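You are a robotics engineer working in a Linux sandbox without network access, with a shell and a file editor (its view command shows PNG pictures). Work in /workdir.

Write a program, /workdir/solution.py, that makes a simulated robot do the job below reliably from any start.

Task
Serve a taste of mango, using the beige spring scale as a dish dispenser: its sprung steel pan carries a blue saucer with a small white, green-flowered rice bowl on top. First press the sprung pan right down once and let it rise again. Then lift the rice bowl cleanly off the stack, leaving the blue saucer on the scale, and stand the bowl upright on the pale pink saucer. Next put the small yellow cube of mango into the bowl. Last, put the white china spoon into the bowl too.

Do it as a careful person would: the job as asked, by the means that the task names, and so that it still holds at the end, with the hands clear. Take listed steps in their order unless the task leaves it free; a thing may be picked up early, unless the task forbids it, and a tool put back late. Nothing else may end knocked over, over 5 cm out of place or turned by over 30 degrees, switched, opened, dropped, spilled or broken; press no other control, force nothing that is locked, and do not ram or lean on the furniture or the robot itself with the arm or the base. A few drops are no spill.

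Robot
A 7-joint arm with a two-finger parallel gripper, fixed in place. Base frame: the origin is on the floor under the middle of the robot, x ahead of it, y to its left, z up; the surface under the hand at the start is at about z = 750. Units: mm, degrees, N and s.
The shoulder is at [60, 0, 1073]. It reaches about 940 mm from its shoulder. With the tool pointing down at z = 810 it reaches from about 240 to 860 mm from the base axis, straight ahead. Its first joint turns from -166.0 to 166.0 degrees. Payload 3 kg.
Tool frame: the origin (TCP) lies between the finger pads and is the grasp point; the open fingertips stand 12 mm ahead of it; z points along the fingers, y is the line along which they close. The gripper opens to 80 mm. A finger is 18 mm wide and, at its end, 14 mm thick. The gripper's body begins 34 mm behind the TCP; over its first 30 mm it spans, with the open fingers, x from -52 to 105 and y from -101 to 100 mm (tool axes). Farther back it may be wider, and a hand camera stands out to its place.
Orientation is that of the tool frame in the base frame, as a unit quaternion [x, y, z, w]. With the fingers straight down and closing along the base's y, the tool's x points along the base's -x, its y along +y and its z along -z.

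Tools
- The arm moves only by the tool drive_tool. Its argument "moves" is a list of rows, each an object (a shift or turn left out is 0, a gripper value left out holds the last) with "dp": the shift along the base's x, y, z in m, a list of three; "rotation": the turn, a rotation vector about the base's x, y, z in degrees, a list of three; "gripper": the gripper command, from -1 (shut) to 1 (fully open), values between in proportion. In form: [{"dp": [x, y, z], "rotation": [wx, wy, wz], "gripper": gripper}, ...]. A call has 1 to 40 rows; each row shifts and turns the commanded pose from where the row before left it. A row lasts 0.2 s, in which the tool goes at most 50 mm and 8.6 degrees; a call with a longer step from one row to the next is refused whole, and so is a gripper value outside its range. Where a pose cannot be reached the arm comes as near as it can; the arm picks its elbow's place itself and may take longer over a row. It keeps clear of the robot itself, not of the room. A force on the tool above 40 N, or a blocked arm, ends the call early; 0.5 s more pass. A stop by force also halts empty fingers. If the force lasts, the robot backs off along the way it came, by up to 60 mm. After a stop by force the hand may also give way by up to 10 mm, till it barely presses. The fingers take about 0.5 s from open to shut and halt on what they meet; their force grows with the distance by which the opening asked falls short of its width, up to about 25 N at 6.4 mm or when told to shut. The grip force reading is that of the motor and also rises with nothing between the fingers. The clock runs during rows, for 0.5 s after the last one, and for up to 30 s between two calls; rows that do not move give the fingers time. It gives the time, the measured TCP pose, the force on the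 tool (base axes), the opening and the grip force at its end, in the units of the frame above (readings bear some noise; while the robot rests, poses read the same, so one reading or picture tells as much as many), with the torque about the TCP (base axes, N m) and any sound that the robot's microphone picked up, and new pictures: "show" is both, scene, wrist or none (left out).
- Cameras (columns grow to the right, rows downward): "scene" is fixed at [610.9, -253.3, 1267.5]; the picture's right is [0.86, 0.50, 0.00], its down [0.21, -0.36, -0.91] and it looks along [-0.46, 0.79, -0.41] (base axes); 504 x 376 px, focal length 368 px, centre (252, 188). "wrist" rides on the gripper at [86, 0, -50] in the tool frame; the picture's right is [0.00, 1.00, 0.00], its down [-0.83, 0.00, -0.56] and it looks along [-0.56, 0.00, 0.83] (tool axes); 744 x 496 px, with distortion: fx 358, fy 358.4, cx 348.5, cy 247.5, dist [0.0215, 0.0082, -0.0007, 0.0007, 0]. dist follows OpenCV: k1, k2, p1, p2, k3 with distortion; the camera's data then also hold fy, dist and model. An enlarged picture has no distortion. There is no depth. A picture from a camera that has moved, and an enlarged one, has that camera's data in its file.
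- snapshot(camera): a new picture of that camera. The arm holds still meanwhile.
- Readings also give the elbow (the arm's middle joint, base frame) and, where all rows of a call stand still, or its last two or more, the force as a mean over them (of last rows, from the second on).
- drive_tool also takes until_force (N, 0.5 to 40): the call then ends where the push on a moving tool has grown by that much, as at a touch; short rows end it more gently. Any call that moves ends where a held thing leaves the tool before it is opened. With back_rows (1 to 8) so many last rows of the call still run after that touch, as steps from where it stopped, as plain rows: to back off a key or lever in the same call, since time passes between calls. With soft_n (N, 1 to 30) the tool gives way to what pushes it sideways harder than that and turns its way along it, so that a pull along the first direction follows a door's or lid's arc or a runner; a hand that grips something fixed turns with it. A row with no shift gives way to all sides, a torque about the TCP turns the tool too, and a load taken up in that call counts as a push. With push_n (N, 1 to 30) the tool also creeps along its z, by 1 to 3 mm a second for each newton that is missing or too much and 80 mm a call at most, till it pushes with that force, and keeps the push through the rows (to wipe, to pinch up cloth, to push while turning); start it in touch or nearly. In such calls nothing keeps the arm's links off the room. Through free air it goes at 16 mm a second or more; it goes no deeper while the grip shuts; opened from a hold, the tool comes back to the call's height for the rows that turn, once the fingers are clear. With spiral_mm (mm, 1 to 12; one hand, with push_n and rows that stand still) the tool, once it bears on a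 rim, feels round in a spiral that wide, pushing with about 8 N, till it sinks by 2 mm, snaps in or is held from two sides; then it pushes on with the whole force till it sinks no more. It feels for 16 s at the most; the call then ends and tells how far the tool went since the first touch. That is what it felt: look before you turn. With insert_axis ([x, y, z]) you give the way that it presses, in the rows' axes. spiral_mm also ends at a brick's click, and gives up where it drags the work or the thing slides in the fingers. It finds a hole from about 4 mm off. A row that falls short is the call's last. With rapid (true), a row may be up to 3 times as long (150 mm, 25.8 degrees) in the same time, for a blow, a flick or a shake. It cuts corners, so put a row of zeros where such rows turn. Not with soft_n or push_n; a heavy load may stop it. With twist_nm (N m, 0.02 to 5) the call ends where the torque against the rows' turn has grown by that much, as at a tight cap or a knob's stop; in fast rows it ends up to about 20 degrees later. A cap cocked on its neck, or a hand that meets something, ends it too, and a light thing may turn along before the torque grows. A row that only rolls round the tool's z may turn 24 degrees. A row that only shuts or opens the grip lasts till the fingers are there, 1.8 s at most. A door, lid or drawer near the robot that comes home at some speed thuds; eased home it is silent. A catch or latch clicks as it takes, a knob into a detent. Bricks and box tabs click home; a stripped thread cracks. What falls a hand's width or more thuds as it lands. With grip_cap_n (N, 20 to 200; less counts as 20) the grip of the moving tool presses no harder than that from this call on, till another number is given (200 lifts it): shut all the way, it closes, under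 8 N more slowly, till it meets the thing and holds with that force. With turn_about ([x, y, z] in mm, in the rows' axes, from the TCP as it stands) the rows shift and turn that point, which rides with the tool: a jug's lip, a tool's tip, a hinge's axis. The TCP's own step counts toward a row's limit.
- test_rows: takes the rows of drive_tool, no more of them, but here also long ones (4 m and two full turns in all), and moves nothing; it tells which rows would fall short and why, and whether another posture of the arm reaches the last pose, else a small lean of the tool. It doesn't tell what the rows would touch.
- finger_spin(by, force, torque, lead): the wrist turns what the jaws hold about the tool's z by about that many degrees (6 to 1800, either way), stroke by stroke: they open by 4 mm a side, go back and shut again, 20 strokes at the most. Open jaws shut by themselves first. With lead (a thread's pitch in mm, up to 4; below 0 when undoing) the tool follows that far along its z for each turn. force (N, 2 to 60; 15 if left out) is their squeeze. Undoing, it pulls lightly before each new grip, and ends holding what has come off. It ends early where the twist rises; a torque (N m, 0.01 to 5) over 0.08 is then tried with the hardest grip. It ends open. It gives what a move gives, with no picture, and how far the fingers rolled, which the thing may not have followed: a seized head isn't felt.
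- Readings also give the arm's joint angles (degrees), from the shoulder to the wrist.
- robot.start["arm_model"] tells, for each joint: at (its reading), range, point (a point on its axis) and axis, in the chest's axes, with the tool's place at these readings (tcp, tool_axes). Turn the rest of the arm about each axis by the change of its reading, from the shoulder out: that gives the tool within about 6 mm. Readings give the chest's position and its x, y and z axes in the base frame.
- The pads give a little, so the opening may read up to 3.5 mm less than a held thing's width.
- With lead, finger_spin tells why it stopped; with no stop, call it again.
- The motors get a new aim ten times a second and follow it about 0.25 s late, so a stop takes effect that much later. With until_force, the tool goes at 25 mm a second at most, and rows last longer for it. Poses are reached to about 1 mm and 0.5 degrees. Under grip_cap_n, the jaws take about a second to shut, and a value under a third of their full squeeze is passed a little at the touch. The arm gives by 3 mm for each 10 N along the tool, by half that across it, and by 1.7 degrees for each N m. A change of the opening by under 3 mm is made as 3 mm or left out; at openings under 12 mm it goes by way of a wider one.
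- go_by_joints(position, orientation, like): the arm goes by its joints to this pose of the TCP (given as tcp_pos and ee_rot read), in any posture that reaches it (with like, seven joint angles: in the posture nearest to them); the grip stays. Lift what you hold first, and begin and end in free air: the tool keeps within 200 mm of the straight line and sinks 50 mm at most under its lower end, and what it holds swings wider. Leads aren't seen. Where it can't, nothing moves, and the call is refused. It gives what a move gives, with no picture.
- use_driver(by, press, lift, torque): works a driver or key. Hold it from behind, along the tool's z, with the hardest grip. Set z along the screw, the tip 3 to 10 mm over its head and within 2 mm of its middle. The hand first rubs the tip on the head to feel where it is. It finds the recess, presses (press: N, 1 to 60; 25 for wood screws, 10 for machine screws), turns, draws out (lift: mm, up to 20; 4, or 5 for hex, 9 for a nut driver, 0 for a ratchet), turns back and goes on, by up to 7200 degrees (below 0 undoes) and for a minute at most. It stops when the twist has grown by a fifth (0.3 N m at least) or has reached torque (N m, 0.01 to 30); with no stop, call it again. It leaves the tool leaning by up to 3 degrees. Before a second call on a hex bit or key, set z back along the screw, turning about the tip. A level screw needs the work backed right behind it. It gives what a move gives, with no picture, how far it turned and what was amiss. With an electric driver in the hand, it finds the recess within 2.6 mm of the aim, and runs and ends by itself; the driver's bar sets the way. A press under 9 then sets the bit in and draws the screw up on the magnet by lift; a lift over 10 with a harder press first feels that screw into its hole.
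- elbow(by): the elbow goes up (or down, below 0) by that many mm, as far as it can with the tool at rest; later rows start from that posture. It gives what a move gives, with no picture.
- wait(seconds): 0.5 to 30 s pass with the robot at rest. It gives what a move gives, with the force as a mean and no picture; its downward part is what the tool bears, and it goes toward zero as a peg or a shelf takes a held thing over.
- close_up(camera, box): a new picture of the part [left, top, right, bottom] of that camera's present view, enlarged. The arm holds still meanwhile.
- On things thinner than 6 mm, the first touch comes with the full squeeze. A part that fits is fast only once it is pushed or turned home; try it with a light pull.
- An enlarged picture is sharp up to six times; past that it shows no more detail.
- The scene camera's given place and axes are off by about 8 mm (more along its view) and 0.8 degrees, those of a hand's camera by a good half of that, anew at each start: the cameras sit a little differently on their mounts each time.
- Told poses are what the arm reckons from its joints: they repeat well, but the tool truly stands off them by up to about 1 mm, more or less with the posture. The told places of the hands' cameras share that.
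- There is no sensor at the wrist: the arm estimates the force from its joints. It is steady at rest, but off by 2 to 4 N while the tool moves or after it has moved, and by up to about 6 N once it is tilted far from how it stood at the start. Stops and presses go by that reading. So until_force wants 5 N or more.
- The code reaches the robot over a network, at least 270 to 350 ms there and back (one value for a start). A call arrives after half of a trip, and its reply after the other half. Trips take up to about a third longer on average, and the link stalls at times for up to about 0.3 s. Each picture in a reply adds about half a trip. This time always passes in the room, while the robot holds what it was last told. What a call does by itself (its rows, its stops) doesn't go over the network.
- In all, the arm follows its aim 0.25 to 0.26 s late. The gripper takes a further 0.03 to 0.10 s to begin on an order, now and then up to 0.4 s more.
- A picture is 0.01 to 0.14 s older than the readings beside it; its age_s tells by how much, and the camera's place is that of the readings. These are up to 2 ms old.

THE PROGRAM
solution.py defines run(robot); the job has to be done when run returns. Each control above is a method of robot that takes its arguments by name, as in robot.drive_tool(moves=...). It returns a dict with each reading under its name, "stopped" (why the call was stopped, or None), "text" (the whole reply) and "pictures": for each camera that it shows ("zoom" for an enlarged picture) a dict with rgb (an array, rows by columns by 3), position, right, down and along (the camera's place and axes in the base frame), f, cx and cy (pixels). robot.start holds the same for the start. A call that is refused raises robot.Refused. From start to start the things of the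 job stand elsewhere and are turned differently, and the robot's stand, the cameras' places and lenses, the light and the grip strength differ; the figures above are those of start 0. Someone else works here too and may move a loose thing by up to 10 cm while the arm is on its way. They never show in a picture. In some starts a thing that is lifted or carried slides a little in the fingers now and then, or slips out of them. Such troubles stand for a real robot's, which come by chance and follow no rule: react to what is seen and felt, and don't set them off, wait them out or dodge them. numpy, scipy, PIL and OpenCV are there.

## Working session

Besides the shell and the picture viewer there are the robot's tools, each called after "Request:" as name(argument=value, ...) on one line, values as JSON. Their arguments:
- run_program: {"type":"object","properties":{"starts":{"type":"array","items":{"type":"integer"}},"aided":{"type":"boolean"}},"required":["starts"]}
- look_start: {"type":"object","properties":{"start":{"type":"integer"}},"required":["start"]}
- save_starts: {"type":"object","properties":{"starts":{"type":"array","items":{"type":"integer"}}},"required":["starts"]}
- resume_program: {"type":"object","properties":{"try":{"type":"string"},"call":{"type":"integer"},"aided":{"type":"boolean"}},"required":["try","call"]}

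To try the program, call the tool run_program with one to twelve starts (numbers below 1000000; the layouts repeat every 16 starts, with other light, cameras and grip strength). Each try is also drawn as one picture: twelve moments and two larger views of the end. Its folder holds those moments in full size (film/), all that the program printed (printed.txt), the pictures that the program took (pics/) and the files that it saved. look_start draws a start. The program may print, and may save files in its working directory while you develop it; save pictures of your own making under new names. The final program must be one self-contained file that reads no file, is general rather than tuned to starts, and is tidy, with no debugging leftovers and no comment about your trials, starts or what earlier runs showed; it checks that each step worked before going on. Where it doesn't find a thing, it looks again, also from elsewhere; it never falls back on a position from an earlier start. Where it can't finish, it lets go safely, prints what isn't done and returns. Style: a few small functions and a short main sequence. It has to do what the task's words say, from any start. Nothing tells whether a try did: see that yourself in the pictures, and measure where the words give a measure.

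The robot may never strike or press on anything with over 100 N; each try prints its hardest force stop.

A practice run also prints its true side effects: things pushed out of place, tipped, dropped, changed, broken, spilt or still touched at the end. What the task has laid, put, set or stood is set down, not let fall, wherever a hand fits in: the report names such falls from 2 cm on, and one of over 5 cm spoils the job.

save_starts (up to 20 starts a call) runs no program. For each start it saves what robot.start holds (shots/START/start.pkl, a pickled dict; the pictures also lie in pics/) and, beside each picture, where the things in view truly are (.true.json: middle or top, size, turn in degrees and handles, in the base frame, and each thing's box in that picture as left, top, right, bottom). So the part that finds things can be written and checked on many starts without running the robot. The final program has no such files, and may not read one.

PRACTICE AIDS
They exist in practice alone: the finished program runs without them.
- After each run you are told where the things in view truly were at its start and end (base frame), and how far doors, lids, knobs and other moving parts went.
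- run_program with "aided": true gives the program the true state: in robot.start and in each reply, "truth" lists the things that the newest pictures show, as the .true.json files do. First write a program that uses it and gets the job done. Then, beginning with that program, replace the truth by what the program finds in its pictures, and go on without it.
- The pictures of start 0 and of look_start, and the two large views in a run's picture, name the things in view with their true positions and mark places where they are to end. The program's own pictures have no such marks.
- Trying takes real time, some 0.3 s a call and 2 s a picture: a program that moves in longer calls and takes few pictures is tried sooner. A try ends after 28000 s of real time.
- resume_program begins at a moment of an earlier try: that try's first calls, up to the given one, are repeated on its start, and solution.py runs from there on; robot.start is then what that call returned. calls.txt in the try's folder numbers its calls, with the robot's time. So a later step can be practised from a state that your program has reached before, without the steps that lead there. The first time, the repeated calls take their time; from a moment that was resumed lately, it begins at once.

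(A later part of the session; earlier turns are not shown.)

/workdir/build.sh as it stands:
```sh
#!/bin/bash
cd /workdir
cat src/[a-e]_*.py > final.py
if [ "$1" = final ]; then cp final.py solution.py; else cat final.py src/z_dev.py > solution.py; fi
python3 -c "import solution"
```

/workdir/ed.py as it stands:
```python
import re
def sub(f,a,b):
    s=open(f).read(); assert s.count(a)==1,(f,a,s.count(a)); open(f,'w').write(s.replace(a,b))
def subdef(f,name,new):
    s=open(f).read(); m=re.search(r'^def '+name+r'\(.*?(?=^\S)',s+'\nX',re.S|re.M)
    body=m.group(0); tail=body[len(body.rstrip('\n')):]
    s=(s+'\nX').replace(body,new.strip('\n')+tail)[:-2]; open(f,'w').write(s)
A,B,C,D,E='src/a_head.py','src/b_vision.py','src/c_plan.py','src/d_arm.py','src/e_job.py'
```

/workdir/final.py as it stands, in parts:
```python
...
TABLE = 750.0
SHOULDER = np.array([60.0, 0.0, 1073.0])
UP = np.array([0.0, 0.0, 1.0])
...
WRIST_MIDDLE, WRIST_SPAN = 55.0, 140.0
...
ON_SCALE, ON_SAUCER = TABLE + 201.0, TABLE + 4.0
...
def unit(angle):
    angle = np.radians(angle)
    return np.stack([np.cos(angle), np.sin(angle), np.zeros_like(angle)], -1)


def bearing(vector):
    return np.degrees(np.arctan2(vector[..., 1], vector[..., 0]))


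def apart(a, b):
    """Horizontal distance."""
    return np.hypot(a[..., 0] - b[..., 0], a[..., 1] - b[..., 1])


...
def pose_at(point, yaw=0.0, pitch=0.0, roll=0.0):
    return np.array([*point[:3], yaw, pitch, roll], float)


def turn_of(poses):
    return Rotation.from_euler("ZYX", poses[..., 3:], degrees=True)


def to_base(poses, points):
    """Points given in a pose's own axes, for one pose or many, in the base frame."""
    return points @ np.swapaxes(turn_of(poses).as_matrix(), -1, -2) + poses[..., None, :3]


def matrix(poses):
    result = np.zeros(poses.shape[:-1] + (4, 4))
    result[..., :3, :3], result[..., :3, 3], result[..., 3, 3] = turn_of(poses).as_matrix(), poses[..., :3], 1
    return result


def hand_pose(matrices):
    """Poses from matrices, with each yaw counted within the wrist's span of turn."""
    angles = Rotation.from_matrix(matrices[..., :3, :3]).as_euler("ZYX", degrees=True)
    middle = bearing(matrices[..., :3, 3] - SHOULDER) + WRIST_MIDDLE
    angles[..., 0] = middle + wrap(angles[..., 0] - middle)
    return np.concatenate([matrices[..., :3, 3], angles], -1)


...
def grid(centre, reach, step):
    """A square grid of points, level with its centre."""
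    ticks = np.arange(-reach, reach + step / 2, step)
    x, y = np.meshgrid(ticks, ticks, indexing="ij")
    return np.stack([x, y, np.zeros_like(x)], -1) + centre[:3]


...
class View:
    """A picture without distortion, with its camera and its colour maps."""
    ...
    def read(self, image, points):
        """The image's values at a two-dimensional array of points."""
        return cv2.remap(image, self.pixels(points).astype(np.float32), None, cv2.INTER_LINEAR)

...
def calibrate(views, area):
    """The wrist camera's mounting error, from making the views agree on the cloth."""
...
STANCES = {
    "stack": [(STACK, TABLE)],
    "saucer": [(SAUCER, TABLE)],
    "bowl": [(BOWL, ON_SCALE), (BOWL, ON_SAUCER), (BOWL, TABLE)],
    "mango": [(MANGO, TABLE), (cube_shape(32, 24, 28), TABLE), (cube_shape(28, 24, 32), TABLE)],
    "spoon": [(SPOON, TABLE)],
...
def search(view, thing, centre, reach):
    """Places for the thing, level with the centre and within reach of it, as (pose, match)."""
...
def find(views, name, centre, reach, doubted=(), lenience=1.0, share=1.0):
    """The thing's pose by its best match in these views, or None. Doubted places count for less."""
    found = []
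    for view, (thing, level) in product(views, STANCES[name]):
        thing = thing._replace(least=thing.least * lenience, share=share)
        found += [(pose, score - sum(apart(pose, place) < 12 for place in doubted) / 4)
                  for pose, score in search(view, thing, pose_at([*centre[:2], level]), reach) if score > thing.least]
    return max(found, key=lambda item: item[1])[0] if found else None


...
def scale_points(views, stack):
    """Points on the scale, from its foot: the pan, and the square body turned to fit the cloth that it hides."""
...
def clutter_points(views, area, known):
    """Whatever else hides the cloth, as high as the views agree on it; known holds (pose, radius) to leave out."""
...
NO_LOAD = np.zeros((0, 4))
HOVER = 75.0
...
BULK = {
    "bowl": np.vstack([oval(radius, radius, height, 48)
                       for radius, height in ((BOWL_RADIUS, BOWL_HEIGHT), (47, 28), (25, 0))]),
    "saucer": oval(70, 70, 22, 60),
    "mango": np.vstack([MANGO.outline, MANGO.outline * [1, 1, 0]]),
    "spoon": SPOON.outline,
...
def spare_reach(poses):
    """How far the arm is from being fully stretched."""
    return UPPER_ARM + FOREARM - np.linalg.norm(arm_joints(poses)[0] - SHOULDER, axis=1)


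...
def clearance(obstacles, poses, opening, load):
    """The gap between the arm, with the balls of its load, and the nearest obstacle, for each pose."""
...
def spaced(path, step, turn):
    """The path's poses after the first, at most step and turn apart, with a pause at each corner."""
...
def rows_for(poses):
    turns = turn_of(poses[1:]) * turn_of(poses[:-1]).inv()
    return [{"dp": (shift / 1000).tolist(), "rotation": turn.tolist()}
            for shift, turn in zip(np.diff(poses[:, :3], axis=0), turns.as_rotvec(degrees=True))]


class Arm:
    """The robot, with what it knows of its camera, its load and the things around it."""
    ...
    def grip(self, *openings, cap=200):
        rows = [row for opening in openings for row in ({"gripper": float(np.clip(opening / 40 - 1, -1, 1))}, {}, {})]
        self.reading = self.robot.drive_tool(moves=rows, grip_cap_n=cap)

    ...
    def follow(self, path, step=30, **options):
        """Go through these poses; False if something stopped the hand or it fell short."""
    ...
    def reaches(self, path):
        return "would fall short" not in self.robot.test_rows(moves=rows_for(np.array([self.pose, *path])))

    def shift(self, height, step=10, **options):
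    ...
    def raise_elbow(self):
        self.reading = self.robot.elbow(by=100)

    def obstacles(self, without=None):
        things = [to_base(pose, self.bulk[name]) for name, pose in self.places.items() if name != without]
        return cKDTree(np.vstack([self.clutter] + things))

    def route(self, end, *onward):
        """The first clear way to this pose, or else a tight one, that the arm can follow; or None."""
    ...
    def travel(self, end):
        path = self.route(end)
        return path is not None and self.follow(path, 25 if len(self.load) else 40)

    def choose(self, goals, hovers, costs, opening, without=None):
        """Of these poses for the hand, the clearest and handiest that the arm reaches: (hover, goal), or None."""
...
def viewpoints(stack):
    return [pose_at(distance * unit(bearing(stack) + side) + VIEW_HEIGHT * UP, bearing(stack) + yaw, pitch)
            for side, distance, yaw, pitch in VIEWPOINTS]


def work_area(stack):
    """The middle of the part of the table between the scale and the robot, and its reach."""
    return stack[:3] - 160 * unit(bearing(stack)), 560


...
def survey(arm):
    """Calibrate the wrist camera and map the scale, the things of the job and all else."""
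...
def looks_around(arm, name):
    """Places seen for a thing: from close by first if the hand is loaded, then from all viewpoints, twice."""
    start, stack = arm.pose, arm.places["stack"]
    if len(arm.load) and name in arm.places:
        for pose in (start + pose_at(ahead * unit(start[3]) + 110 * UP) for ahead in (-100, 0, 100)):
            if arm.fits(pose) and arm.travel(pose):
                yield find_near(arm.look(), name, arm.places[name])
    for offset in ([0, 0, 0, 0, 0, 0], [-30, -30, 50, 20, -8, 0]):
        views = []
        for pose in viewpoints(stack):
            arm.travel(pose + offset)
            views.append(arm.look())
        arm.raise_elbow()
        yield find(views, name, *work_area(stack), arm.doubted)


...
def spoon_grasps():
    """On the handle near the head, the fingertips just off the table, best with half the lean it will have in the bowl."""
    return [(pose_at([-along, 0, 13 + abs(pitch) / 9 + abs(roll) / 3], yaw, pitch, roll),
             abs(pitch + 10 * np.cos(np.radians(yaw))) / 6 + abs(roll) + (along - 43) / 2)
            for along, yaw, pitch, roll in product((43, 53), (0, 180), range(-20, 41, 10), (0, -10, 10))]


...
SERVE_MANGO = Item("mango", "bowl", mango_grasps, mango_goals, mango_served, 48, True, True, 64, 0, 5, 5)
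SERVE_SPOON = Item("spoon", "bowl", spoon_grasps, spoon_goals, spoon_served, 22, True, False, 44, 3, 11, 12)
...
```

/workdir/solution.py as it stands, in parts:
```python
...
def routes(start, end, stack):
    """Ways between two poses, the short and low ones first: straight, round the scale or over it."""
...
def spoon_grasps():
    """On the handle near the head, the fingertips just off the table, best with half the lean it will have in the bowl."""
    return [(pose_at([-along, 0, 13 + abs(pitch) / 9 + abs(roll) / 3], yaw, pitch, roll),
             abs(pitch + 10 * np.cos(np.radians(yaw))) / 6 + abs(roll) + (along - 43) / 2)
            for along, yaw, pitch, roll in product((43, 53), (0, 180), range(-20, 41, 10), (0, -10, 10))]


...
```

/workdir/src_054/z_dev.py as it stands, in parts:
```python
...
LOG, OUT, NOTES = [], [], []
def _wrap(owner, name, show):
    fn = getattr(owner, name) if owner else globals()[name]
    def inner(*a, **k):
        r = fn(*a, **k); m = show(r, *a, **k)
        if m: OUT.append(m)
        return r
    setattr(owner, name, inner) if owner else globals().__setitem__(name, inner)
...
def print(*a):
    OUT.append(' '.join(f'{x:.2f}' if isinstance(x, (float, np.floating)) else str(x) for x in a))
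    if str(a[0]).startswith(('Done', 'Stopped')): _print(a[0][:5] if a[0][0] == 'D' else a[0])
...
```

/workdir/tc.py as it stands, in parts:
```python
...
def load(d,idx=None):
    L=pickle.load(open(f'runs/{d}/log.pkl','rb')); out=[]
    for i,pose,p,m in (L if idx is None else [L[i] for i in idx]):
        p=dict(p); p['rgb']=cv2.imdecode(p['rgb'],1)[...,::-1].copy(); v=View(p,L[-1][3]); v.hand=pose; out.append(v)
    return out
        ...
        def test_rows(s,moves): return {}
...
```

Request:
resume_program(try="054_start300009", call=175, aided=true)

```text
start 300009: the program ran to its end; ended at 331 s after 6 calls; force stops 0; side effects: scale was pushed out of place; china spoon table1 is still touched; picture: runs/057_start300009/film.png
truly, at the start (base frame, mm): spring scale pan middle [424.0, 636.0, 951.0], slid to 2.2 (shut 0.0, open 22.0); green-flowered rice bowl middle [424.0, 636.0, 979.0], turned -135.0 degrees; melamine saucer middle [458.0, 233.0, 761.0], turned 48.0 degrees; mango piece middle [241.0, 459.0, 762.0], turned 62.0 degrees; china spoon middle [234.0, 723.0, 757.0], turned 120.0 degrees; melamine saucer middle [424.0, 636.0, 958.0], turned -135.0 degrees
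truly, at the end (base frame, mm): spring scale pan middle [452.0, 458.0, 952.0], slid to 0.6 (shut 0.0, open 22.0); green-flowered rice bowl middle [457.0, 236.0, 782.0], turned -133.0 degrees; melamine saucer middle [459.0, 234.0, 761.0], turned 48.0 degrees; mango piece middle [455.0, 237.0, 770.0], turned 61.0 degrees; china spoon middle [39.0, 563.0, 1182.0], turned 46.0 degrees; melamine saucer middle [428.0, 467.0, 962.0], turned -102.0 degrees
truly, parts that move: spring scale pan slides from 0 (shut) to 22 (open) mm: 2.2 at the start, 0.6 to 2.2 on the way, 0.6 at the end; salad spinner crank turns from 0 (shut) to 360 (open) degrees: 0 at the start, 0 to 0 on the way, 0 at the end
[  34.7  558.7 1190.8   46.5   15.     0.1] [94.6, 6.9, -6.2, 90.7, 10.8, 93.6, 41.4] [59.0, 120.0, 1376.9] 7.1
[432.4 236.  811.9   0.   30.    0. ] [267.3] every row is in reach
[434.5 226.  811.9  24.   30.   -0. ] [254.9] every row is in reach
[440.5 217.7 811.9  48.   30.   -0. ] [256.] every row is in reach
[449.4 212.6 811.9  72.   30.   -0. ] [269.7] every row is in reach
[459.6 211.5 811.9  96.   30.    0. ] [293.] every row is in reach
[469.3 214.7 811.9 120.   30.    0. ] [320.3] every row is in reach
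<class 'dict'> ['stopped', 'text', 'every row is in reach', 'truth', 'pictures']
```

```bash
cd /workdir && ./build.sh && cat > t300009.py <<'EOF'
import json, numpy as np
from PIL import Image
import final as S
np.set_printoptions(precision=2, suppress=True, linewidth=200)
def pic(n):
    d=json.load(open(f'runs/054_start300009/pics/{n:03d}_wrist.json')); d={k:(np.array(v) if isinstance(v,list) else v) for k,v in d.items()}
    d['rgb']=np.array(Image.open(f'runs/054_start300009/pics/{n:03d}_wrist.png').convert('RGB')); return d
vs=[S.View(pic(n)) for n in (5,7,10,13,15)]
stack=S.pose_at([424,636,750]); mid,reach=S.work_area(stack)
mount=S.calibrate(vs,S.grid(mid,reach,1.5)); print(mount)
for n in (198,201,203,205):
    v=S.View(pic(n),mount)
    for th,lv in S.STANCES['bowl']:
        print(n,lv,[(p[:2].round(),round(float(s),2)) for p,s in S.search(v,th,S.pose_at([*mid[:2],lv]),reach)[:3]])
print(S.find([S.View(pic(n),mount) for n in (198,201,203,205)],'bowl',mid,reach,[S.pose_at([457,236,754])]))
EOF
python3 t300009.py
```

```text
[ 0.75 -0.12  2.8  -0.23  0.12  0.1 ]
198 951.0 []
198 754.0 []
198 750.0 []
201 951.0 [(array([375., 459.]), 0.23), (array([385., 482.]), 0.2)]
201 754.0 [(array([454., 236.]), 0.75), (array([408., 105.]), 0.33), (array([422.,  84.]), 0.26)]
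201 750.0 [(array([458., 234.]), 0.64), (array([410., 102.]), 0.34), (array([424.,  82.]), 0.25)]
203 951.0 [(array([215., 840.]), 0.48), (array([  1., 438.]), 0.16)]
203 754.0 [(array([ 126., 1060.]), 0.26), (array([ 145., 1058.]), 0.26), (array([234., 919.]), 0.25)]
203 750.0 [(array([ 144., 1062.]), 0.26), (array([ 65., 333.]), 0.24), (array([233., 918.]), 0.24)]
205 951.0 [(array([ 55., 842.]), 0.48), (array([-126.,  578.]), 0.21), (array([-167.,  627.]), 0.13)]
205 754.0 [(array([ 109., 1057.]), 0.3), (array([  98., 1059.]), 0.3), (array([191., 247.]), 0.27)]
205 750.0 [(array([ 112., 1061.]), 0.29), (array([193., 245.]), 0.28), (array([193., 232.]), 0.25)]
[454.05 236.15 754.     0.     0.     0.  ]
```

```bash
cd /workdir && cat > tfalse.py <<'EOF'
import pickle,glob,re,cv2,numpy as np
import final as S
np.set_printoptions(precision=2, suppress=True, linewidth=200)
for d in sorted(glob.glob('runs/050_*'))[:12]:
    out=open(d+'/out.txt').read(); L=pickle.load(open(d+'/log.pkl','rb'))
    for item,target in (('spoon','bowl'),('bowl','saucer')):
        n=int(re.search(r'look #(\d+)',out[out.rindex(f'== pick {item}: True'):]).group(1))
        _,pose,p,mount=L[n]; p=dict(p); p['rgb']=cv2.imdecode(p['rgb'],1)[...,::-1].copy(); v=S.View(p,mount)
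        th,lv=S.STANCES[target][-1]; th=th._replace(share=0.5); res=[]
        for up in (0,30,60,110,160,220,280):
            f=S.search(v,th,S.pose_at([*pose[:2],lv-up]),200); res.append(f'{up}:{f[0][1]:.2f}' if f else f'{up}:-')
        print(d[10:],item,pose[2:].round(),' '.join(res))
EOF
python3 tfalse.py
```

```text
tart108007 spoon [856. 108. -10.   0.] 0:0.31 30:0.21 60:0.32 110:0.25 160:0.23 220:0.23 280:0.19
tart108007 bowl [840.  60.  -0.  15.] 0:0.57 30:0.27 60:0.20 110:0.26 160:0.23 220:0.23 280:0.16
tart119016 spoon [856.  60. -10.  -0.] 0:0.38 30:0.26 60:0.28 110:0.32 160:0.28 220:0.23 280:0.20
tart119016 bowl [840.  60.   0. -15.] 0:0.62 30:0.17 60:0.21 110:0.19 160:0.22 220:0.18 280:0.22
tart130025 spoon [856. 120.  20.  -0.] 0:0.34 30:0.36 60:0.22 110:0.21 160:0.23 220:0.25 280:0.23
tart130025 bowl [840.  60.  -0. -15.] 0:0.61 30:0.20 60:0.17 110:0.23 160:0.21 220:0.22 280:0.20
tart141034 spoon [856. 144. -10.  -0.] 0:0.30 30:0.22 60:0.29 110:0.26 160:0.34 220:0.20 280:0.18
tart141034 bowl [841.  60.  -0. -15.] 0:0.59 30:0.23 60:0.14 110:0.20 160:0.19 220:0.20 280:0.21
tart152043 spoon [856. 156.  10.  -0.] 0:0.32 30:0.32 60:0.33 110:0.19 160:0.21 220:0.20 280:0.22
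tart152043 bowl [840.  48.  -0. -15.] 0:0.60 30:0.20 60:0.20 110:0.21 160:0.20 220:0.20 280:0.22
tart31000 spoon [856.  60. -10.  -0.] 0:0.31 30:0.28 60:0.35 110:0.36 160:0.28 220:0.20 280:0.20
tart31000 bowl [842.  60.  -0.  15.] 0:0.58 30:0.16 60:0.16 110:0.20 160:0.24 220:0.21 280:0.16
tart42001 spoon [856. 156. -10.  -0.] 0:0.38 30:0.22 60:0.26 110:0.30 160:0.23 220:0.22 280:0.21
tart42001 bowl [843.  60.  -0.  15.] 0:0.62 30:0.21 60:0.17 110:0.22 160:0.21 220:0.20 280:0.17
tart53002 spoon [856. 144. -10.   0.] 0:0.28 30:0.26 60:0.29 110:0.32 160:0.26 220:0.24 280:0.20
tart53002 bowl [840.  59.  -0.  15.] 0:0.63 30:0.19 60:0.17 110:0.23 160:0.24 220:0.23 280:0.17
tart64003 spoon [857.   0. -10.   0.] 0:0.36 30:0.18 60:0.34 110:0.39 160:0.21 220:0.25 280:0.20
tart64003 bowl [841.  60.  -0. -15.] 0:0.43 30:0.17 60:0.17 110:0.22 160:0.20 220:0.16 280:0.16
tart75004 spoon [854. 108. -20.   0.] 0:0.25 30:0.31 60:0.18 110:0.20 160:0.18 220:0.17 280:0.20
tart75004 bowl [842.  60.  -0. -15.] 0:0.59 30:0.24 60:0.23 110:0.22 160:0.22 220:0.19 280:0.26
tart86005 spoon [856. 156.  10.  -0.] 0:0.43 30:0.33 60:0.29 110:0.39 160:0.36 220:0.28 280:0.24
tart86005 bowl [841.  48.  -0. -15.] 0:0.66 30:0.22 60:0.17 110:0.23 160:0.21 220:0.20 280:0.16
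tart97006 spoon [856. 180. -10.   0.] 0:0.39 30:0.30 60:0.28 110:0.31 160:0.27 220:0.27 280:0.20
tart97006 bowl [841.  60.  -0. -15.] 0:0.66 30:0.17 60:0.16 110:0.21 160:0.27 220:0.20 280:0.22
```

```bash
cd /workdir && python3 - <<'EOF'
from ed import *
sub(B,'''    """The thing's pose by its best match in these views, or None. Doubted places count for less."""
    found = []
    for view, (thing, level) in product(views, STANCES[name]):
''','''    """The thing's best matching pose in these views, no higher than the centre, or None. Doubted places count for less."""
    found = []
    for view, (thing, level) in product(views, [stance for stance in STANCES[name] if stance[1] < centre[2] + 10]):
''')
sub(E,'''    start, stack = arm.pose, arm.places["stack"]
    if len(arm.load) and name in arm.places:
        for pose in (start + pose_at(ahead * unit(start[3]) + 110 * UP) for ahead in (-100, 0, 100)):
''','''    stack = arm.places["stack"]
    middle, reach = work_area(stack)
    if len(arm.load) and name in arm.places:
        start = pose_at([*arm.pose[:2], TABLE + 320], *arm.pose[3:])
        for pose in (start + pose_at(ahead * unit(start[3])) for ahead in (-100, 0, 100)):
''')
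sub(E,'''        yield find(views, name, *work_area(stack), arm.doubted)
''','''        yield find(views, name, [*middle[:2], TABLE if len(arm.load) else ON_SCALE], reach, arm.doubted)
''')
sub(D,'''        return "would fall short" not in self.robot.test_rows(moves=rows_for(np.array([self.pose, *path])))
''','''        return "every row is in reach" in self.robot.test_rows(moves=rows_for(np.array([self.pose, *path])))["text"]
''')
EOF
cat > exp_far.py <<'EOF'

# ---- stress: displaced spoon / mango, virtual loads
def _truth(arm, name):
    r = arm.robot.snapshot(camera='scene')
    t = [t for t in r['truth'] if t['name'] == name]
    return np.array([*t[0]['centre'][:2], t[0]['yaw']]) if t else None
def _stress(robot):
    arm = Arm(robot); survey(arm); rnd = np.random.default_rng(int(arm.pose[0] * 10) % 1000 + SEED)
    home = dict(arm.places); s0 = _truth(arm, 'spring scale'); res = []
    for k in range(TRIALS):
        item = (SERVE_SPOON, SERVE_MANGO, SERVE_SPOON)[k % 3]
        if item.name not in home: continue
        grasps, costs = map(np.array, zip(*item.grasps()))
        for _ in range(300):
            place = home[item.name] + pose_at(rnd.uniform(50, 100) * unit(rnd.uniform(0, 360)), rnd.uniform(-30, 30))
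            arm.places = dict(home); others = arm.obstacles(item.name)
            pts = to_base(place, BULK[item.name])
            hard = apart(place, SHOULDER) > apart(home[item.name], SHOULDER) + 40 or apart(place, home['stack']) < apart(home[item.name], home['stack']) - 40
            if others.query(pts)[0].min() > 22 and hard: break
        else: continue
        arm.places[item.name] = place; arm.load = NO_LOAD
        arm.grip(item.opening)
        if k % 2: arm.travel(viewpoints(home['stack'])[3]); arm.raise_elbow()
        goals = hand_pose(matrix(place) @ matrix(grasps)); back = turn_of(goals).apply(UP)
        t0 = arm.reading['clock']
        way = arm.choose(goals, goals + np.pad(HOVER * back, ((0, 0), (0, 3))), costs, item.opening, item.name)
        tag = f"{item.name[0]}({place[0]:.0f},{place[1]:.0f},{place[3]:.0f})"
        print('TRIAL', tag)
        if way is None: res.append(tag + 'NOWAY'); continue
        hover, goal = way
        ok = arm.travel(hover) and arm.follow([goal + (hover - goal) * 0.45], 10) and arm.follow([hover], 10)
        if not ok: res.append(tag + 'SHORT1'); continue
        hold = np.linalg.inv(matrix(place)) @ matrix(goal)
        arm.load = np.pad(to_base(hand_pose(np.linalg.inv(hold)), BULK[item.name][::5]), ((0, 0), (0, 1))); del arm.places[item.name]
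        bowl = pose_at([*home['saucer'][:2], ON_SAUCER]); goals, costs = item.goals(bowl, hold, 28 if item.soft else 7)
        way = arm.choose(goals, goals + pose_at(item.rise * UP), costs, 10, 'saucer')
        if way is None: res.append(tag + 'NOWAY2'); continue
        if not arm.travel(way[0]): res.append(tag + 'SHORT2'); continue
        s = _truth(arm, 'spring scale')
        if s is not None and s0 is not None and abs(s - s0).max() > 1.5: res.append(tag + f'MOVED{s - s0}'); s0 = s
        else: res.append('.')
    NOTES.append(' '.join(res))
_run = _stress
def _route(r, arm, end, *onward):
    if r is None: return None
    g = clearance(arm.obstacles(), spaced([arm.pose, *r], 20, 10), arm.reading['finger_gap'], arm.load).min()
    return f'route n={len(r)} gap {g:.0f} spare {spare_reach(spaced([arm.pose, *r], 20, 10)).min():.0f}'
_wrap(Arm, 'route', _route)
EOF
./build.sh && (cat solution.py; echo "SEED,TRIALS=0,12"; cat exp_far.py) > s.tmp && mv s.tmp solution.py && python3 -c "import solution" && awk 'length>125' final.py
```

```text
        paths = [path for path in routes(self.pose, end, self.places["stack"]) if spare_reach(spaced(path, 20, 10)).min() > 0]
```

Request:
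run_program(starts=[9,12,7,0], aided=true)

```text
start 9: the program ran to its end; ended at 283 s after 136 calls; force stops 0; side effects: none; picture: runs/058_start9/film.png
truly, at the start (base frame, mm): spring scale pan middle [424.0, 636.0, 951.0], slid to 2.2 (shut 0.0, open 22.0); green-flowered rice bowl middle [424.0, 636.0, 979.0], turned -135.0 degrees; melamine saucer middle [458.0, 233.0, 761.0], turned 48.0 degrees; mango piece middle [241.0, 459.0, 762.0], turned 62.0 degrees; china spoon middle [234.0, 723.0, 757.0], turned 120.0 degrees; melamine saucer middle [424.0, 636.0, 958.0], turned -135.0 degrees
truly, at the end (base frame, mm): spring scale pan middle [424.0, 636.0, 951.0], slid to 2.2 (shut 0.0, open 22.0); green-flowered rice bowl middle [424.0, 636.0, 979.0], turned -135.0 degrees; melamine saucer middle [458.0, 233.0, 761.0], turned 48.0 degrees; mango piece middle [241.0, 459.0, 762.0], turned 62.0 degrees; china spoon middle [234.0, 723.0, 757.0], turned 120.0 degrees; melamine saucer middle [424.0, 636.0, 958.0], turned -135.0 degrees
truly, parts that move: spring scale pan slides from 0 (shut) to 22 (open) mm: 2.2 at the start, 2.2 to 2.2 on the way, 2.2 at the end; spring scale needle turns from 0 (shut) to 360 (open) degrees: 35.2 at the start, 35.2 to 35.2 on the way, 35.2 at the end
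s(297,768,106)NOWAY . . . . . . . . . . s(296,787,121)NOWAY

start 12: the program ran to its end; ended at 352 s after 147 calls; force stops 0; side effects: none; picture: runs/058_start12/film.png
truly, at the start (base frame, mm): spring scale pan middle [389.0, 601.0, 951.0], slid to 2.2 (shut 0.0, open 22.0); green-flowered rice bowl middle [389.0, 601.0, 979.0], turned -135.0 degrees; melamine saucer middle [478.0, 216.0, 761.0], turned -106.0 degrees; mango piece middle [301.0, 658.0, 762.0], turned 146.0 degrees; china spoon middle [179.0, 771.0, 757.0], turned -65.0 degrees; melamine saucer middle [389.0, 601.0, 958.0], turned -135.0 degrees
truly, at the end (base frame, mm): spring scale pan middle [389.0, 601.0, 951.0], slid to 2.2 (shut 0.0, open 22.0); green-flowered rice bowl middle [389.0, 601.0, 979.0], turned -135.0 degrees; melamine saucer middle [478.0, 216.0, 761.0], turned -106.0 degrees; mango piece middle [301.0, 658.0, 762.0], turned 146.0 degrees; china spoon middle [179.0, 771.0, 757.0], turned -65.0 degrees; melamine saucer middle [389.0, 601.0, 958.0], turned -135.0 degrees; stone pestle middle [669.0, 398.0, 770.0], turned -32.0 degrees; stone mortar middle [601.0, 488.0, 798.0], turned -135.0 degrees; steel spoon middle [743.0, 319.0, 757.0], turned -130.0 degrees; drip coffee filter middle [813.0, 247.0, 885.0], turned -135.0 degrees; drinking glass middle [813.0, 247.0, 803.0], turned -135.0 degrees; spring scale middle [389.0, 601.0, 833.0], turned -135.0 degrees
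truly, parts that move: spring scale pan slides from 0 (shut) to 22 (open) mm: 2.2 at the start, 2.2 to 2.2 on the way, 2.2 at the end; spring scale needle turns from 0 (shut) to 360 (open) degrees: 35.2 at the start, 35.2 to 35.2 on the way, 35.2 at the end
. . . . . . . m(334,732,127)NOWAY . . . .

start 7: the program ran to its end; ended at 319 s after 152 calls; force stops 0; side effects: none; picture: runs/058_start7/film.png
truly, at the start (base frame, mm): spring scale pan middle [389.0, 672.0, 951.0], slid to 2.2 (shut 0.0, open 22.0); green-flowered rice bowl middle [389.0, 672.0, 979.0], turned -135.0 degrees; melamine saucer middle [487.0, 298.0, 761.0], turned 89.0 degrees; mango piece middle [142.0, 713.0, 762.0], turned 6.0 degrees; china spoon middle [53.0, 675.0, 757.0], turned -76.0 degrees; melamine saucer middle [389.0, 672.0, 958.0], turned -135.0 degrees
truly, at the end (base frame, mm): spring scale pan middle [389.0, 672.0, 951.0], slid to 2.2 (shut 0.0, open 22.0); green-flowered rice bowl middle [389.0, 672.0, 979.0], turned -135.0 degrees; melamine saucer middle [487.0, 298.0, 761.0], turned 89.0 degrees; mango piece middle [142.0, 713.0, 762.0], turned 6.0 degrees; china spoon middle [53.0, 675.0, 757.0], turned -76.0 degrees; melamine saucer middle [389.0, 672.0, 958.0], turned -135.0 degrees; stone pestle middle [669.0, 469.0, 770.0], turned -32.0 degrees; stone mortar middle [601.0, 559.0, 798.0], turned -135.0 degrees; drip coffee filter middle [813.0, 318.0, 885.0], turned -135.0 degrees; spring scale middle [389.0, 672.0, 833.0], turned -135.0 degrees; garlic clove middle [746.0, 611.0, 760.0], turned -135.0 degrees; garlic clove middle [735.0, 622.0, 760.0], turned -135.0 degrees; dipping dish middle [735.0, 622.0, 759.0], turned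 -135.0 degrees; garlic clove middle [724.0, 633.0, 760.0], turned -135.0 degrees
truly, parts that move: spring scale pan slides from 0 (shut) to 22 (open) mm: 2.2 at the start, 2.2 to 2.2 on the way, 2.2 at the end; spring scale needle turns from 0 (shut) to 360 (open) degrees: 35.2 at the start, 35.2 to 35.2 on the way, 35.2 at the end; salad spinner crank turns from 0 (shut) to 360 (open) degrees: 0 at the start, 0 to 0 on the way, 0 at the end
. . . . . . . . . . . .

start 0: the program ran to its end; ended at 312 s after 172 calls; force stops 0; side effects: none; picture: runs/058_start0/film.png
truly, at the start (base frame, mm): spring scale pan middle [354.0, 636.0, 951.0], slid to 2.2 (shut 0.0, open 22.0); green-flowered rice bowl middle [354.0, 636.0, 979.0], turned -135.0 degrees; melamine saucer middle [379.0, 283.0, 761.0], turned 93.0 degrees; mango piece middle [199.0, 541.0, 762.0], turned -156.0 degrees; china spoon middle [11.0, 733.0, 757.0], turned -138.0 degrees; melamine saucer middle [354.0, 636.0, 958.0], turned -135.0 degrees
truly, at the end (base frame, mm): spring scale pan middle [354.0, 636.0, 951.0], slid to 2.2 (shut 0.0, open 22.0); green-flowered rice bowl middle [354.0, 636.0, 979.0], turned -135.0 degrees; melamine saucer middle [379.0, 283.0, 761.0], turned 93.0 degrees; melamine saucer middle [354.0, 636.0, 958.0], turned -135.0 degrees; stone mortar middle [566.0, 523.0, 798.0], turned -135.0 degrees; stone pestle middle [634.0, 433.0, 770.0], turned -32.0 degrees; steel spoon middle [708.0, 354.0, 757.0], turned -130.0 degrees; spring scale middle [354.0, 636.0, 833.0], turned -135.0 degrees; garlic clove middle [689.0, 598.0, 760.0], turned -135.0 degrees; garlic clove middle [700.0, 587.0, 760.0], turned -135.0 degrees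; dipping dish middle [700.0, 587.0, 759.0], turned -135.0 degrees; garlic clove middle [711.0, 576.0, 760.0], turned -135.0 degrees
truly, parts that move: spring scale pan slides from 0 (shut) to 22 (open) mm: 2.2 at the start, 2.2 to 2.2 on the way, 2.2 at the end; spring scale needle turns from 0 (shut) to 360 (open) degrees: 35.2 at the start, 35.2 to 35.2 on the way, 35.2 at the end
. . . . . . . . . . . .
```

```bash
cd /workdir && cat > offl.py <<'EOF'
import pickle,cv2,numpy as np,os
import final as S
from final import *
np.set_printoptions(precision=1, suppress=True, linewidth=200)
class Stub:
    start={}
class OArm(Arm):
    pose=None
    def reaches(self,path): return spare_reach(spaced([self.pose,*path],20,10)).min()>0
def load(run):
    arm=OArm(Stub()); arm.reading={'finger_gap':22}
    c=f'data/world_{run}.pkl'
    if not os.path.exists(c):
        L=pickle.load(open(f'runs/{run}/log.pkl','rb')); views=[]
        for _,pose,p,m in L[:5]:
            p=dict(p); p['rgb']=cv2.imdecode(p['rgb'],1)[...,::-1].copy(); views.append(View(p))
        stack=find(views,'stack',TABLE*UP,950); middle,reach=work_area(stack); calibrate(views,grid(middle,reach,1.5))
        stack=find(views,'stack',stack,130)
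        found={n:find(views,n,middle,reach) for n in ('saucer','mango','spoon')}; found['stack']=stack
        radii={"stack":125,"saucer":85,"spoon":36}
        pickle.dump((found,scale_points(views,stack),clutter_points(views,grid(middle,reach,2),[(found[n],r) for n,r in radii.items()])),open(c,'wb'))
    arm.places,arm.bulk['stack'],arm.clutter=pickle.load(open(c,'rb'))
    arm.places['bowl']=pose_at([*arm.places['saucer'][:2],ON_SAUCER])
    arm.pose=viewpoints(arm.places['stack'])[3]
    return arm
if __name__=='__main__':
    arm=load('058_start9'); place=pose_at([287,773,750],110); arm.places['spoon']=place
    grasps,costs=map(np.array,zip(*spoon_grasps()))
    goals=hand_pose(matrix(place)@matrix(grasps)); hovers=goals+np.pad(HOVER*turn_of(goals).apply(UP),((0,0),(0,3)))
    ob=arm.obstacles('spoon'); gaps=np.array([clearance(ob,p,22,NO_LOAD) for p in np.linspace(goals,hovers,3)])
    for i in np.argsort(-gaps.min(0))[:24]:
        print(grasps[i][[0,3,4,5]],goals[i][3].round(),'gaps',gaps[:,i],'spare',spare_reach(np.array([goals[i],hovers[i]])))
EOF
python3 offl.py
```

```text
[-53.   0.  40. -10.] 110.0 gaps [32.9 33.3 51.6] spare [-60.  -89.3]
[-43.   0.  30. -10.] 110.0 gaps [26.1 44.3 45.4] spare [-37.7 -57.3]
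[-43.   0.  40. -10.] 110.0 gaps [25.6 28.8 48.4] spare [-68.5 -98.1]
[-53.   0.  40.  10.] 110.0 gaps [23.9 25.1 36.1] spare [-106.1 -148.3]
[-53.   0.  40.   0.] 110.0 gaps [28.  23.4 41.4] spare [ -83.9 -119.8]
[-43.   0.  30.   0.] 110.0 gaps [22.1 35.6 35.1] spare [-60.5 -87.2]
[-43.   0.  40.  10.] 110.0 gaps [19.4 19.1 42.4] spare [-114.3 -156.7]
[-43.   0.  40.   0.] 110.0 gaps [18.6 17.6 40.8] spare [ -92.3 -128.5]
[-53. 180. -10.  10.] 290.0 gaps [17.5 27.9 31.3] spare [29.3 32.9]
[-43.   0.  30.  10.] 110.0 gaps [17.3 31.  24.8] spare [ -82.6 -116.2]
[-43. 180. -10.  10.] 290.0 gaps [17.3 36.6 39.5] spare [21.4 24.8]
[-53.   0.  30. -10.] 110.0 gaps [17.2 36.6 39.4] spare [-29.2 -48.6]
[-53. 180. -20.  10.] 290.0 gaps [16.2 29.5 56.6] spare [ 1.1 -7.2]
[-53.   0.  30.   0.] 110.0 gaps [13.3 30.  29.2] spare [-52.3 -78.7]
[-43.   0.  20. -10.] 110.0 gaps [12.  26.  34.3] spare [ -7.1 -15.7]
[-43. 180. -20.  10.] 290.0 gaps [11.9 25.2 54.9] spare [ -7.1 -15.7]
[-53.   0.  30.  10.] 110.0 gaps [ 8.1 21.9 19.7] spare [ -74.5 -108. ]
[-53. 180. -20.   0.] 290.0 gaps [ 8.  18.5 47.1] spare [-20.9 -36.8]
[-43.   0.  20.   0.] 110.0 gaps [ 7.7 19.2 26.4] spare [-29.  -45.1]
[-43. 180. -10.   0.] 290.0 gaps [ 7.1 29.9 30.7] spare [ 1.1 -3.6]
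[-43. 180.   0.  10.] 290.0 gaps [ 5.5 10.4  9.5] spare [47.5 63.1]
[-43.   0.  20.  10.] 110.0 gaps [ 3.3 11.3 17.9] spare [-51.1 -75. ]
[-53.   0.  20. -10.] 110.0 gaps [ 3.2 17.  30.4] spare [ 1.1 -7.2]
[-43. 180. -20.   0.] 290.0 gaps [ 2.5 16.6 49. ] spare [-29.  -45.1]
```

```bash
cd /workdir && cat > t2.py <<'EOF'
from offl import *
arm=load('058_start9')
for xy,yaw in (((287,773),110),((297,768),106),((296,787),121)):
    place=pose_at([*xy,750],yaw); arm.places['spoon']=place; print(place)
    grasps=np.array([pose_at([-along, 0, 13 + abs(pitch) / 9 + abs(roll) / 3], yaw, pitch, roll) for along, yaw, pitch, roll in product((43, 53, 63), (0, 180), range(-20, 41, 10), (0, -10, 10, -20, 20))])
    goals=hand_pose(matrix(place)@matrix(grasps)); hovers=goals+np.pad(HOVER*turn_of(goals).apply(UP),((0,0),(0,3)))
    ob=arm.obstacles('spoon'); gaps=np.array([clearance(ob,p,22,NO_LOAD) for p in np.linspace(goals,hovers,3)])
    off=abs(goals[:, 3] - bearing(goals[:, :3] - SHOULDER) - WRIST_MIDDLE); sp=np.minimum(spare_reach(goals),spare_reach(hovers))
    for i in [i for i in np.argsort(-gaps.min(0)) if off[i]<140 and sp[i]>0][:7]:
        r=arm.route(hovers[i],goals[i])
        print(grasps[i][[0,3,4,5]],'gaps',gaps[:,i],'spare',sp[i].round(), None if r is None else (len(r),clearance(arm.obstacles(),spaced([arm.pose,*r],20,10),22,NO_LOAD).min().round()))
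EOF
python3 t2.py
```

```text
[287. 773. 750. 110.   0.   0.]
[-43.   0.  20. -20.] gaps [15.5 31.8 48.4] spare 12.0 (1, np.float64(48.0))
[-53.   0.  20. -20.] gaps [ 6.5 23.3 41.2] spare 20.0 (1, np.float64(41.0))
[-43.   0.  10. -20.] gaps [ 3.3 16.2 29.8] spare 39.0 (1, np.float64(30.0))
[-43.   0.  10. -10.] gaps [-0.7  8.2 16.5] spare 21.0 (1, np.float64(17.0))
[-63.   0.   0. -20.] gaps [-1.5  5.7  5.4] spare 77.0 (8, np.float64(5.0))
[-63.   0.  20. -20.] gaps [-1.7 15.7 33.9] spare 28.0 (1, np.float64(34.0))
[-53.   0.  10. -20.] gaps [-4.2 10.  24.3] spare 47.0 (1, np.float64(24.0))
[297. 768. 750. 106.   0.   0.]
[-43.   0.  20. -20.] gaps [ 9.7 26.5 44.3] spare 8.0 (1, np.float64(40.0))
[-53.   0.  20. -20.] gaps [ 1.4 18.8 36.9] spare 16.0 (1, np.float64(33.0))
[-53.   0.   0. -20.] gaps [-0.6  5.1  4.7] spare 70.0 (8, np.float64(5.0))
[-43.   0.  10. -20.] gaps [-1.2 12.9 27. ] spare 38.0 (8, np.float64(27.0))
[-63.   0.  10. -20.] gaps [-1.3  8.4 18.1] spare 54.0 (8, np.float64(18.0))
[-63.   0.   0. -20.] gaps [ 4.1 -1.6 -0.2] spare 78.0 (8, np.float64(-0.0))
[-63.   0.  20. -20.] gaps [-4.1 12.5 30.5] spare 25.0 (1, np.float64(26.0))
[296. 787. 750. 121.   0.   0.]
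[-43.   0.  20. -20.] gaps [ 7.8 22.5 32.8] spare 10.0 (1, np.float64(29.0))
[-53.   0.  20. -20.] gaps [-1.9 12.9 28.5] spare 17.0 (8, np.float64(29.0))
[-43.   0.  10. -20.] gaps [-5.5  4.1 13.1] spare 31.0 (1, np.float64(13.0))
[-43.   0.  10. -10.] gaps [-7.1  0.6  8.1] spare 10.0 (1, np.float64(8.0))
[-63.   0.  20. -20.] gaps [-11.1   3.5  19. ] spare 24.0 (1, np.float64(19.0))
[-63.   0.  10. -10.] gaps [-13.1 -13.3 -10.6] spare 23.0 (1, np.float64(-11.0))
[-53.   0.  10. -20.] gaps [-14.   -5.7   3.7] spare 38.0 (1, np.float64(4.0))
```

```bash
cd /workdir && python3 - <<'EOF'
from ed import *
sub(E,'range(-20, 41, 10), (0, -10, 10))]','range(-20, 41, 10), (0, -10, 10, -20, 20))]')
sub(D,'''        paths = [path for path in routes(self.pose, end, self.places["stack"]) if spare_reach(spaced(path, 20, 10)).min() > 0]
        gaps = np.minimum([clearance(obstacles, spaced(path, 20, 10), opening, self.load).min() for path in paths], enough)
        for i in np.argsort(-gaps, kind="stable")[:4]:
            if gaps[i] > min(enough, 5) - 10 and self.reaches([*paths[i][1:], *onward]):
                return paths[i][1:]
        return None
''','''        ranked = []
        for path in routes(self.pose, end, self.places["stack"]):
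            poses = spaced(path, 20, 10)
            gap = clearance(obstacles, poses, opening, self.load).min()
            if gap > min(enough, 5) - 10 and spare_reach(poses).min() > 0:
                ranked.append((min(gap, enough), path[1:]))
        ranked.sort(key=lambda item: -item[0])
        return next((path for _, path in ranked[:4] if self.reaches([*path, *onward])), None)
''')
EOF
./build.sh && cat >> solution.py <<'EOF'

_sg = spoon_grasps
SERVE_SPOON = SERVE_SPOON._replace(grasps=lambda: [(g, c) for g, c in _sg() if abs(g[5]) == 20 and abs(g[4]) >= 10 and g[0] > -50])
EOF
```

```text
(no output)
```

Request:
run_program(starts=[9,13,15,0], aided=true)

```text
start 9: the program ran to its end; ended at 289 s after 141 calls; force stops 0; side effects: none; picture: runs/059_start9/film.png
truly, at the start (base frame, mm): spring scale pan middle [424.0, 636.0, 951.0], slid to 2.2 (shut 0.0, open 22.0); green-flowered rice bowl middle [424.0, 636.0, 979.0], turned -135.0 degrees; melamine saucer middle [458.0, 233.0, 761.0], turned 48.0 degrees; mango piece middle [241.0, 459.0, 762.0], turned 62.0 degrees; china spoon middle [234.0, 723.0, 757.0], turned 120.0 degrees; melamine saucer middle [424.0, 636.0, 958.0], turned -135.0 degrees
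truly, at the end (base frame, mm): spring scale pan middle [424.0, 637.0, 952.0], slid to 0.6 (shut 0.0, open 22.0); green-flowered rice bowl middle [459.0, 235.0, 782.0], turned -131.0 degrees; melamine saucer middle [458.0, 233.0, 761.0], turned 47.0 degrees; mango piece middle [458.0, 233.0, 770.0], turned 59.0 degrees; china spoon middle [473.0, 222.0, 803.0], turned 117.0 degrees; melamine saucer middle [424.0, 637.0, 960.0], turned -135.0 degrees
truly, parts that move: spring scale pan slides from 0 (shut) to 22 (open) mm: 2.2 at the start, 0.6 to 22 on the way, 0.6 at the end; spring scale needle turns from 0 (shut) to 360 (open) degrees: 35.2 at the start, 35.2 to 35.2 on the way, 35.2 at the end; salad spinner crank turns from 0 (shut) to 360 (open) degrees: 0 at the start, 0 to 0 on the way, 0 at the end
Done:

start 13: the program ran to its end; ended at 294 s after 141 calls; force stops 0; side effects: none; picture: runs/059_start13/film.png
truly, at the start (base frame, mm): spring scale pan middle [389.0, 601.0, 951.0], slid to 2.2 (shut 0.0, open 22.0); green-flowered rice bowl middle [389.0, 601.0, 979.0], turned -135.0 degrees; melamine saucer middle [488.0, 202.0, 761.0], turned 156.0 degrees; mango piece middle [290.0, 337.0, 762.0], turned -138.0 degrees; china spoon middle [126.0, 701.0, 757.0], turned 141.0 degrees; melamine saucer middle [389.0, 601.0, 958.0], turned -135.0 degrees
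truly, at the end (base frame, mm): spring scale pan middle [389.0, 601.0, 952.0], slid to 0.6 (shut 0.0, open 22.0); green-flowered rice bowl middle [490.0, 199.0, 782.0], turned -133.0 degrees; melamine saucer middle [488.0, 202.0, 761.0], turned 156.0 degrees; mango piece middle [491.0, 196.0, 770.0], turned -146.0 degrees; china spoon middle [510.0, 194.0, 802.0], turned 141.0 degrees; melamine saucer middle [389.0, 601.0, 960.0], turned -135.0 degrees; spring scale middle [389.0, 601.0, 833.0], turned -135.0 degrees
truly, parts that move: spring scale pan slides from 0 (shut) to 22 (open) mm: 2.2 at the start, 0.6 to 22 on the way, 0.6 at the end; spring scale needle turns from 0 (shut) to 360 (open) degrees: 35.2 at the start, 35.2 to 35.2 on the way, 35.2 at the end; salad spinner crank turns from 0 (shut) to 360 (open) degrees: 0 at the start, 0 to 0 on the way, 0 at the end; salad spinner lid turns from 0 (shut) to 100 (open) degrees: -0 at the start, -0 to -0 on the way, -0 at the end
Done:

start 15: the program ran to its end; ended at 229 s after 110 calls; force stops 0; side effects: none; picture: runs/059_start15/film.png
truly, at the start (base frame, mm): spring scale pan middle [424.0, 566.0, 951.0], slid to 2.2 (shut 0.0, open 22.0); green-flowered rice bowl middle [424.0, 566.0, 979.0], turned -135.0 degrees; melamine saucer middle [607.0, 135.0, 761.0], turned 40.0 degrees; mango piece middle [348.0, 429.0, 762.0], turned -23.0 degrees; china spoon middle [182.0, 622.0, 757.0], turned 63.0 degrees; melamine saucer middle [424.0, 566.0, 958.0], turned -135.0 degrees
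truly, at the end (base frame, mm): spring scale pan middle [424.0, 566.0, 952.0], slid to 0.6 (shut 0.0, open 22.0); green-flowered rice bowl middle [608.0, 137.0, 782.0], turned -132.0 degrees; melamine saucer middle [608.0, 135.0, 761.0], turned 39.0 degrees; mango piece middle [607.0, 137.0, 770.0], turned -22.0 degrees; china spoon middle [606.0, 117.0, 803.0], turned 55.0 degrees; melamine saucer middle [424.0, 566.0, 960.0], turned -135.0 degrees; spring scale middle [424.0, 566.0, 833.0], turned -135.0 degrees
truly, parts that move: spring scale pan slides from 0 (shut) to 22 (open) mm: 2.2 at the start, 0.6 to 22 on the way, 0.6 at the end; spring scale needle turns from 0 (shut) to 360 (open) degrees: 35.2 at the start, 10 to 35.2 on the way, 10 at the end; salad spinner crank turns from 0 (shut) to 360 (open) degrees: 0 at the start, 0 to 0 on the way, 0 at the end
Done:

start 0: the program ran to its end; ended at 289 s after 140 calls; force stops 0; side effects: none; picture: runs/059_start0/film.png
truly, at the start (base frame, mm): spring scale pan middle [354.0, 636.0, 951.0], slid to 2.2 (shut 0.0, open 22.0); green-flowered rice bowl middle [354.0, 636.0, 979.0], turned -135.0 degrees; melamine saucer middle [379.0, 283.0, 761.0], turned 93.0 degrees; mango piece middle [199.0, 541.0, 762.0], turned -156.0 degrees; china spoon middle [11.0, 733.0, 757.0], turned -138.0 degrees; melamine saucer middle [354.0, 636.0, 958.0], turned -135.0 degrees
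truly, at the end (base frame, mm): spring scale pan middle [354.0, 636.0, 952.0], slid to 0.6 (shut 0.0, open 22.0); green-flowered rice bowl middle [377.0, 283.0, 782.0], turned -133.0 degrees; melamine saucer middle [379.0, 283.0, 761.0], turned 93.0 degrees; mango piece middle [376.0, 284.0, 770.0], turned -156.0 degrees; china spoon middle [383.0, 304.0, 803.0], turned -135.0 degrees; melamine saucer middle [354.0, 637.0, 960.0], turned -135.0 degrees; spring scale middle [354.0, 636.0, 833.0], turned -135.0 degrees
truly, parts that move: spring scale pan slides from 0 (shut) to 22 (open) mm: 2.2 at the start, 0.6 to 22 on the way, 0.6 at the end; spring scale needle turns from 0 (shut) to 360 (open) degrees: 35.2 at the start, 35.2 to 35.2 on the way, 35.2 at the end; salad spinner crank turns from 0 (shut) to 360 (open) degrees: 0 at the start, 0 to 0 on the way, 0 at the end
Done:
```

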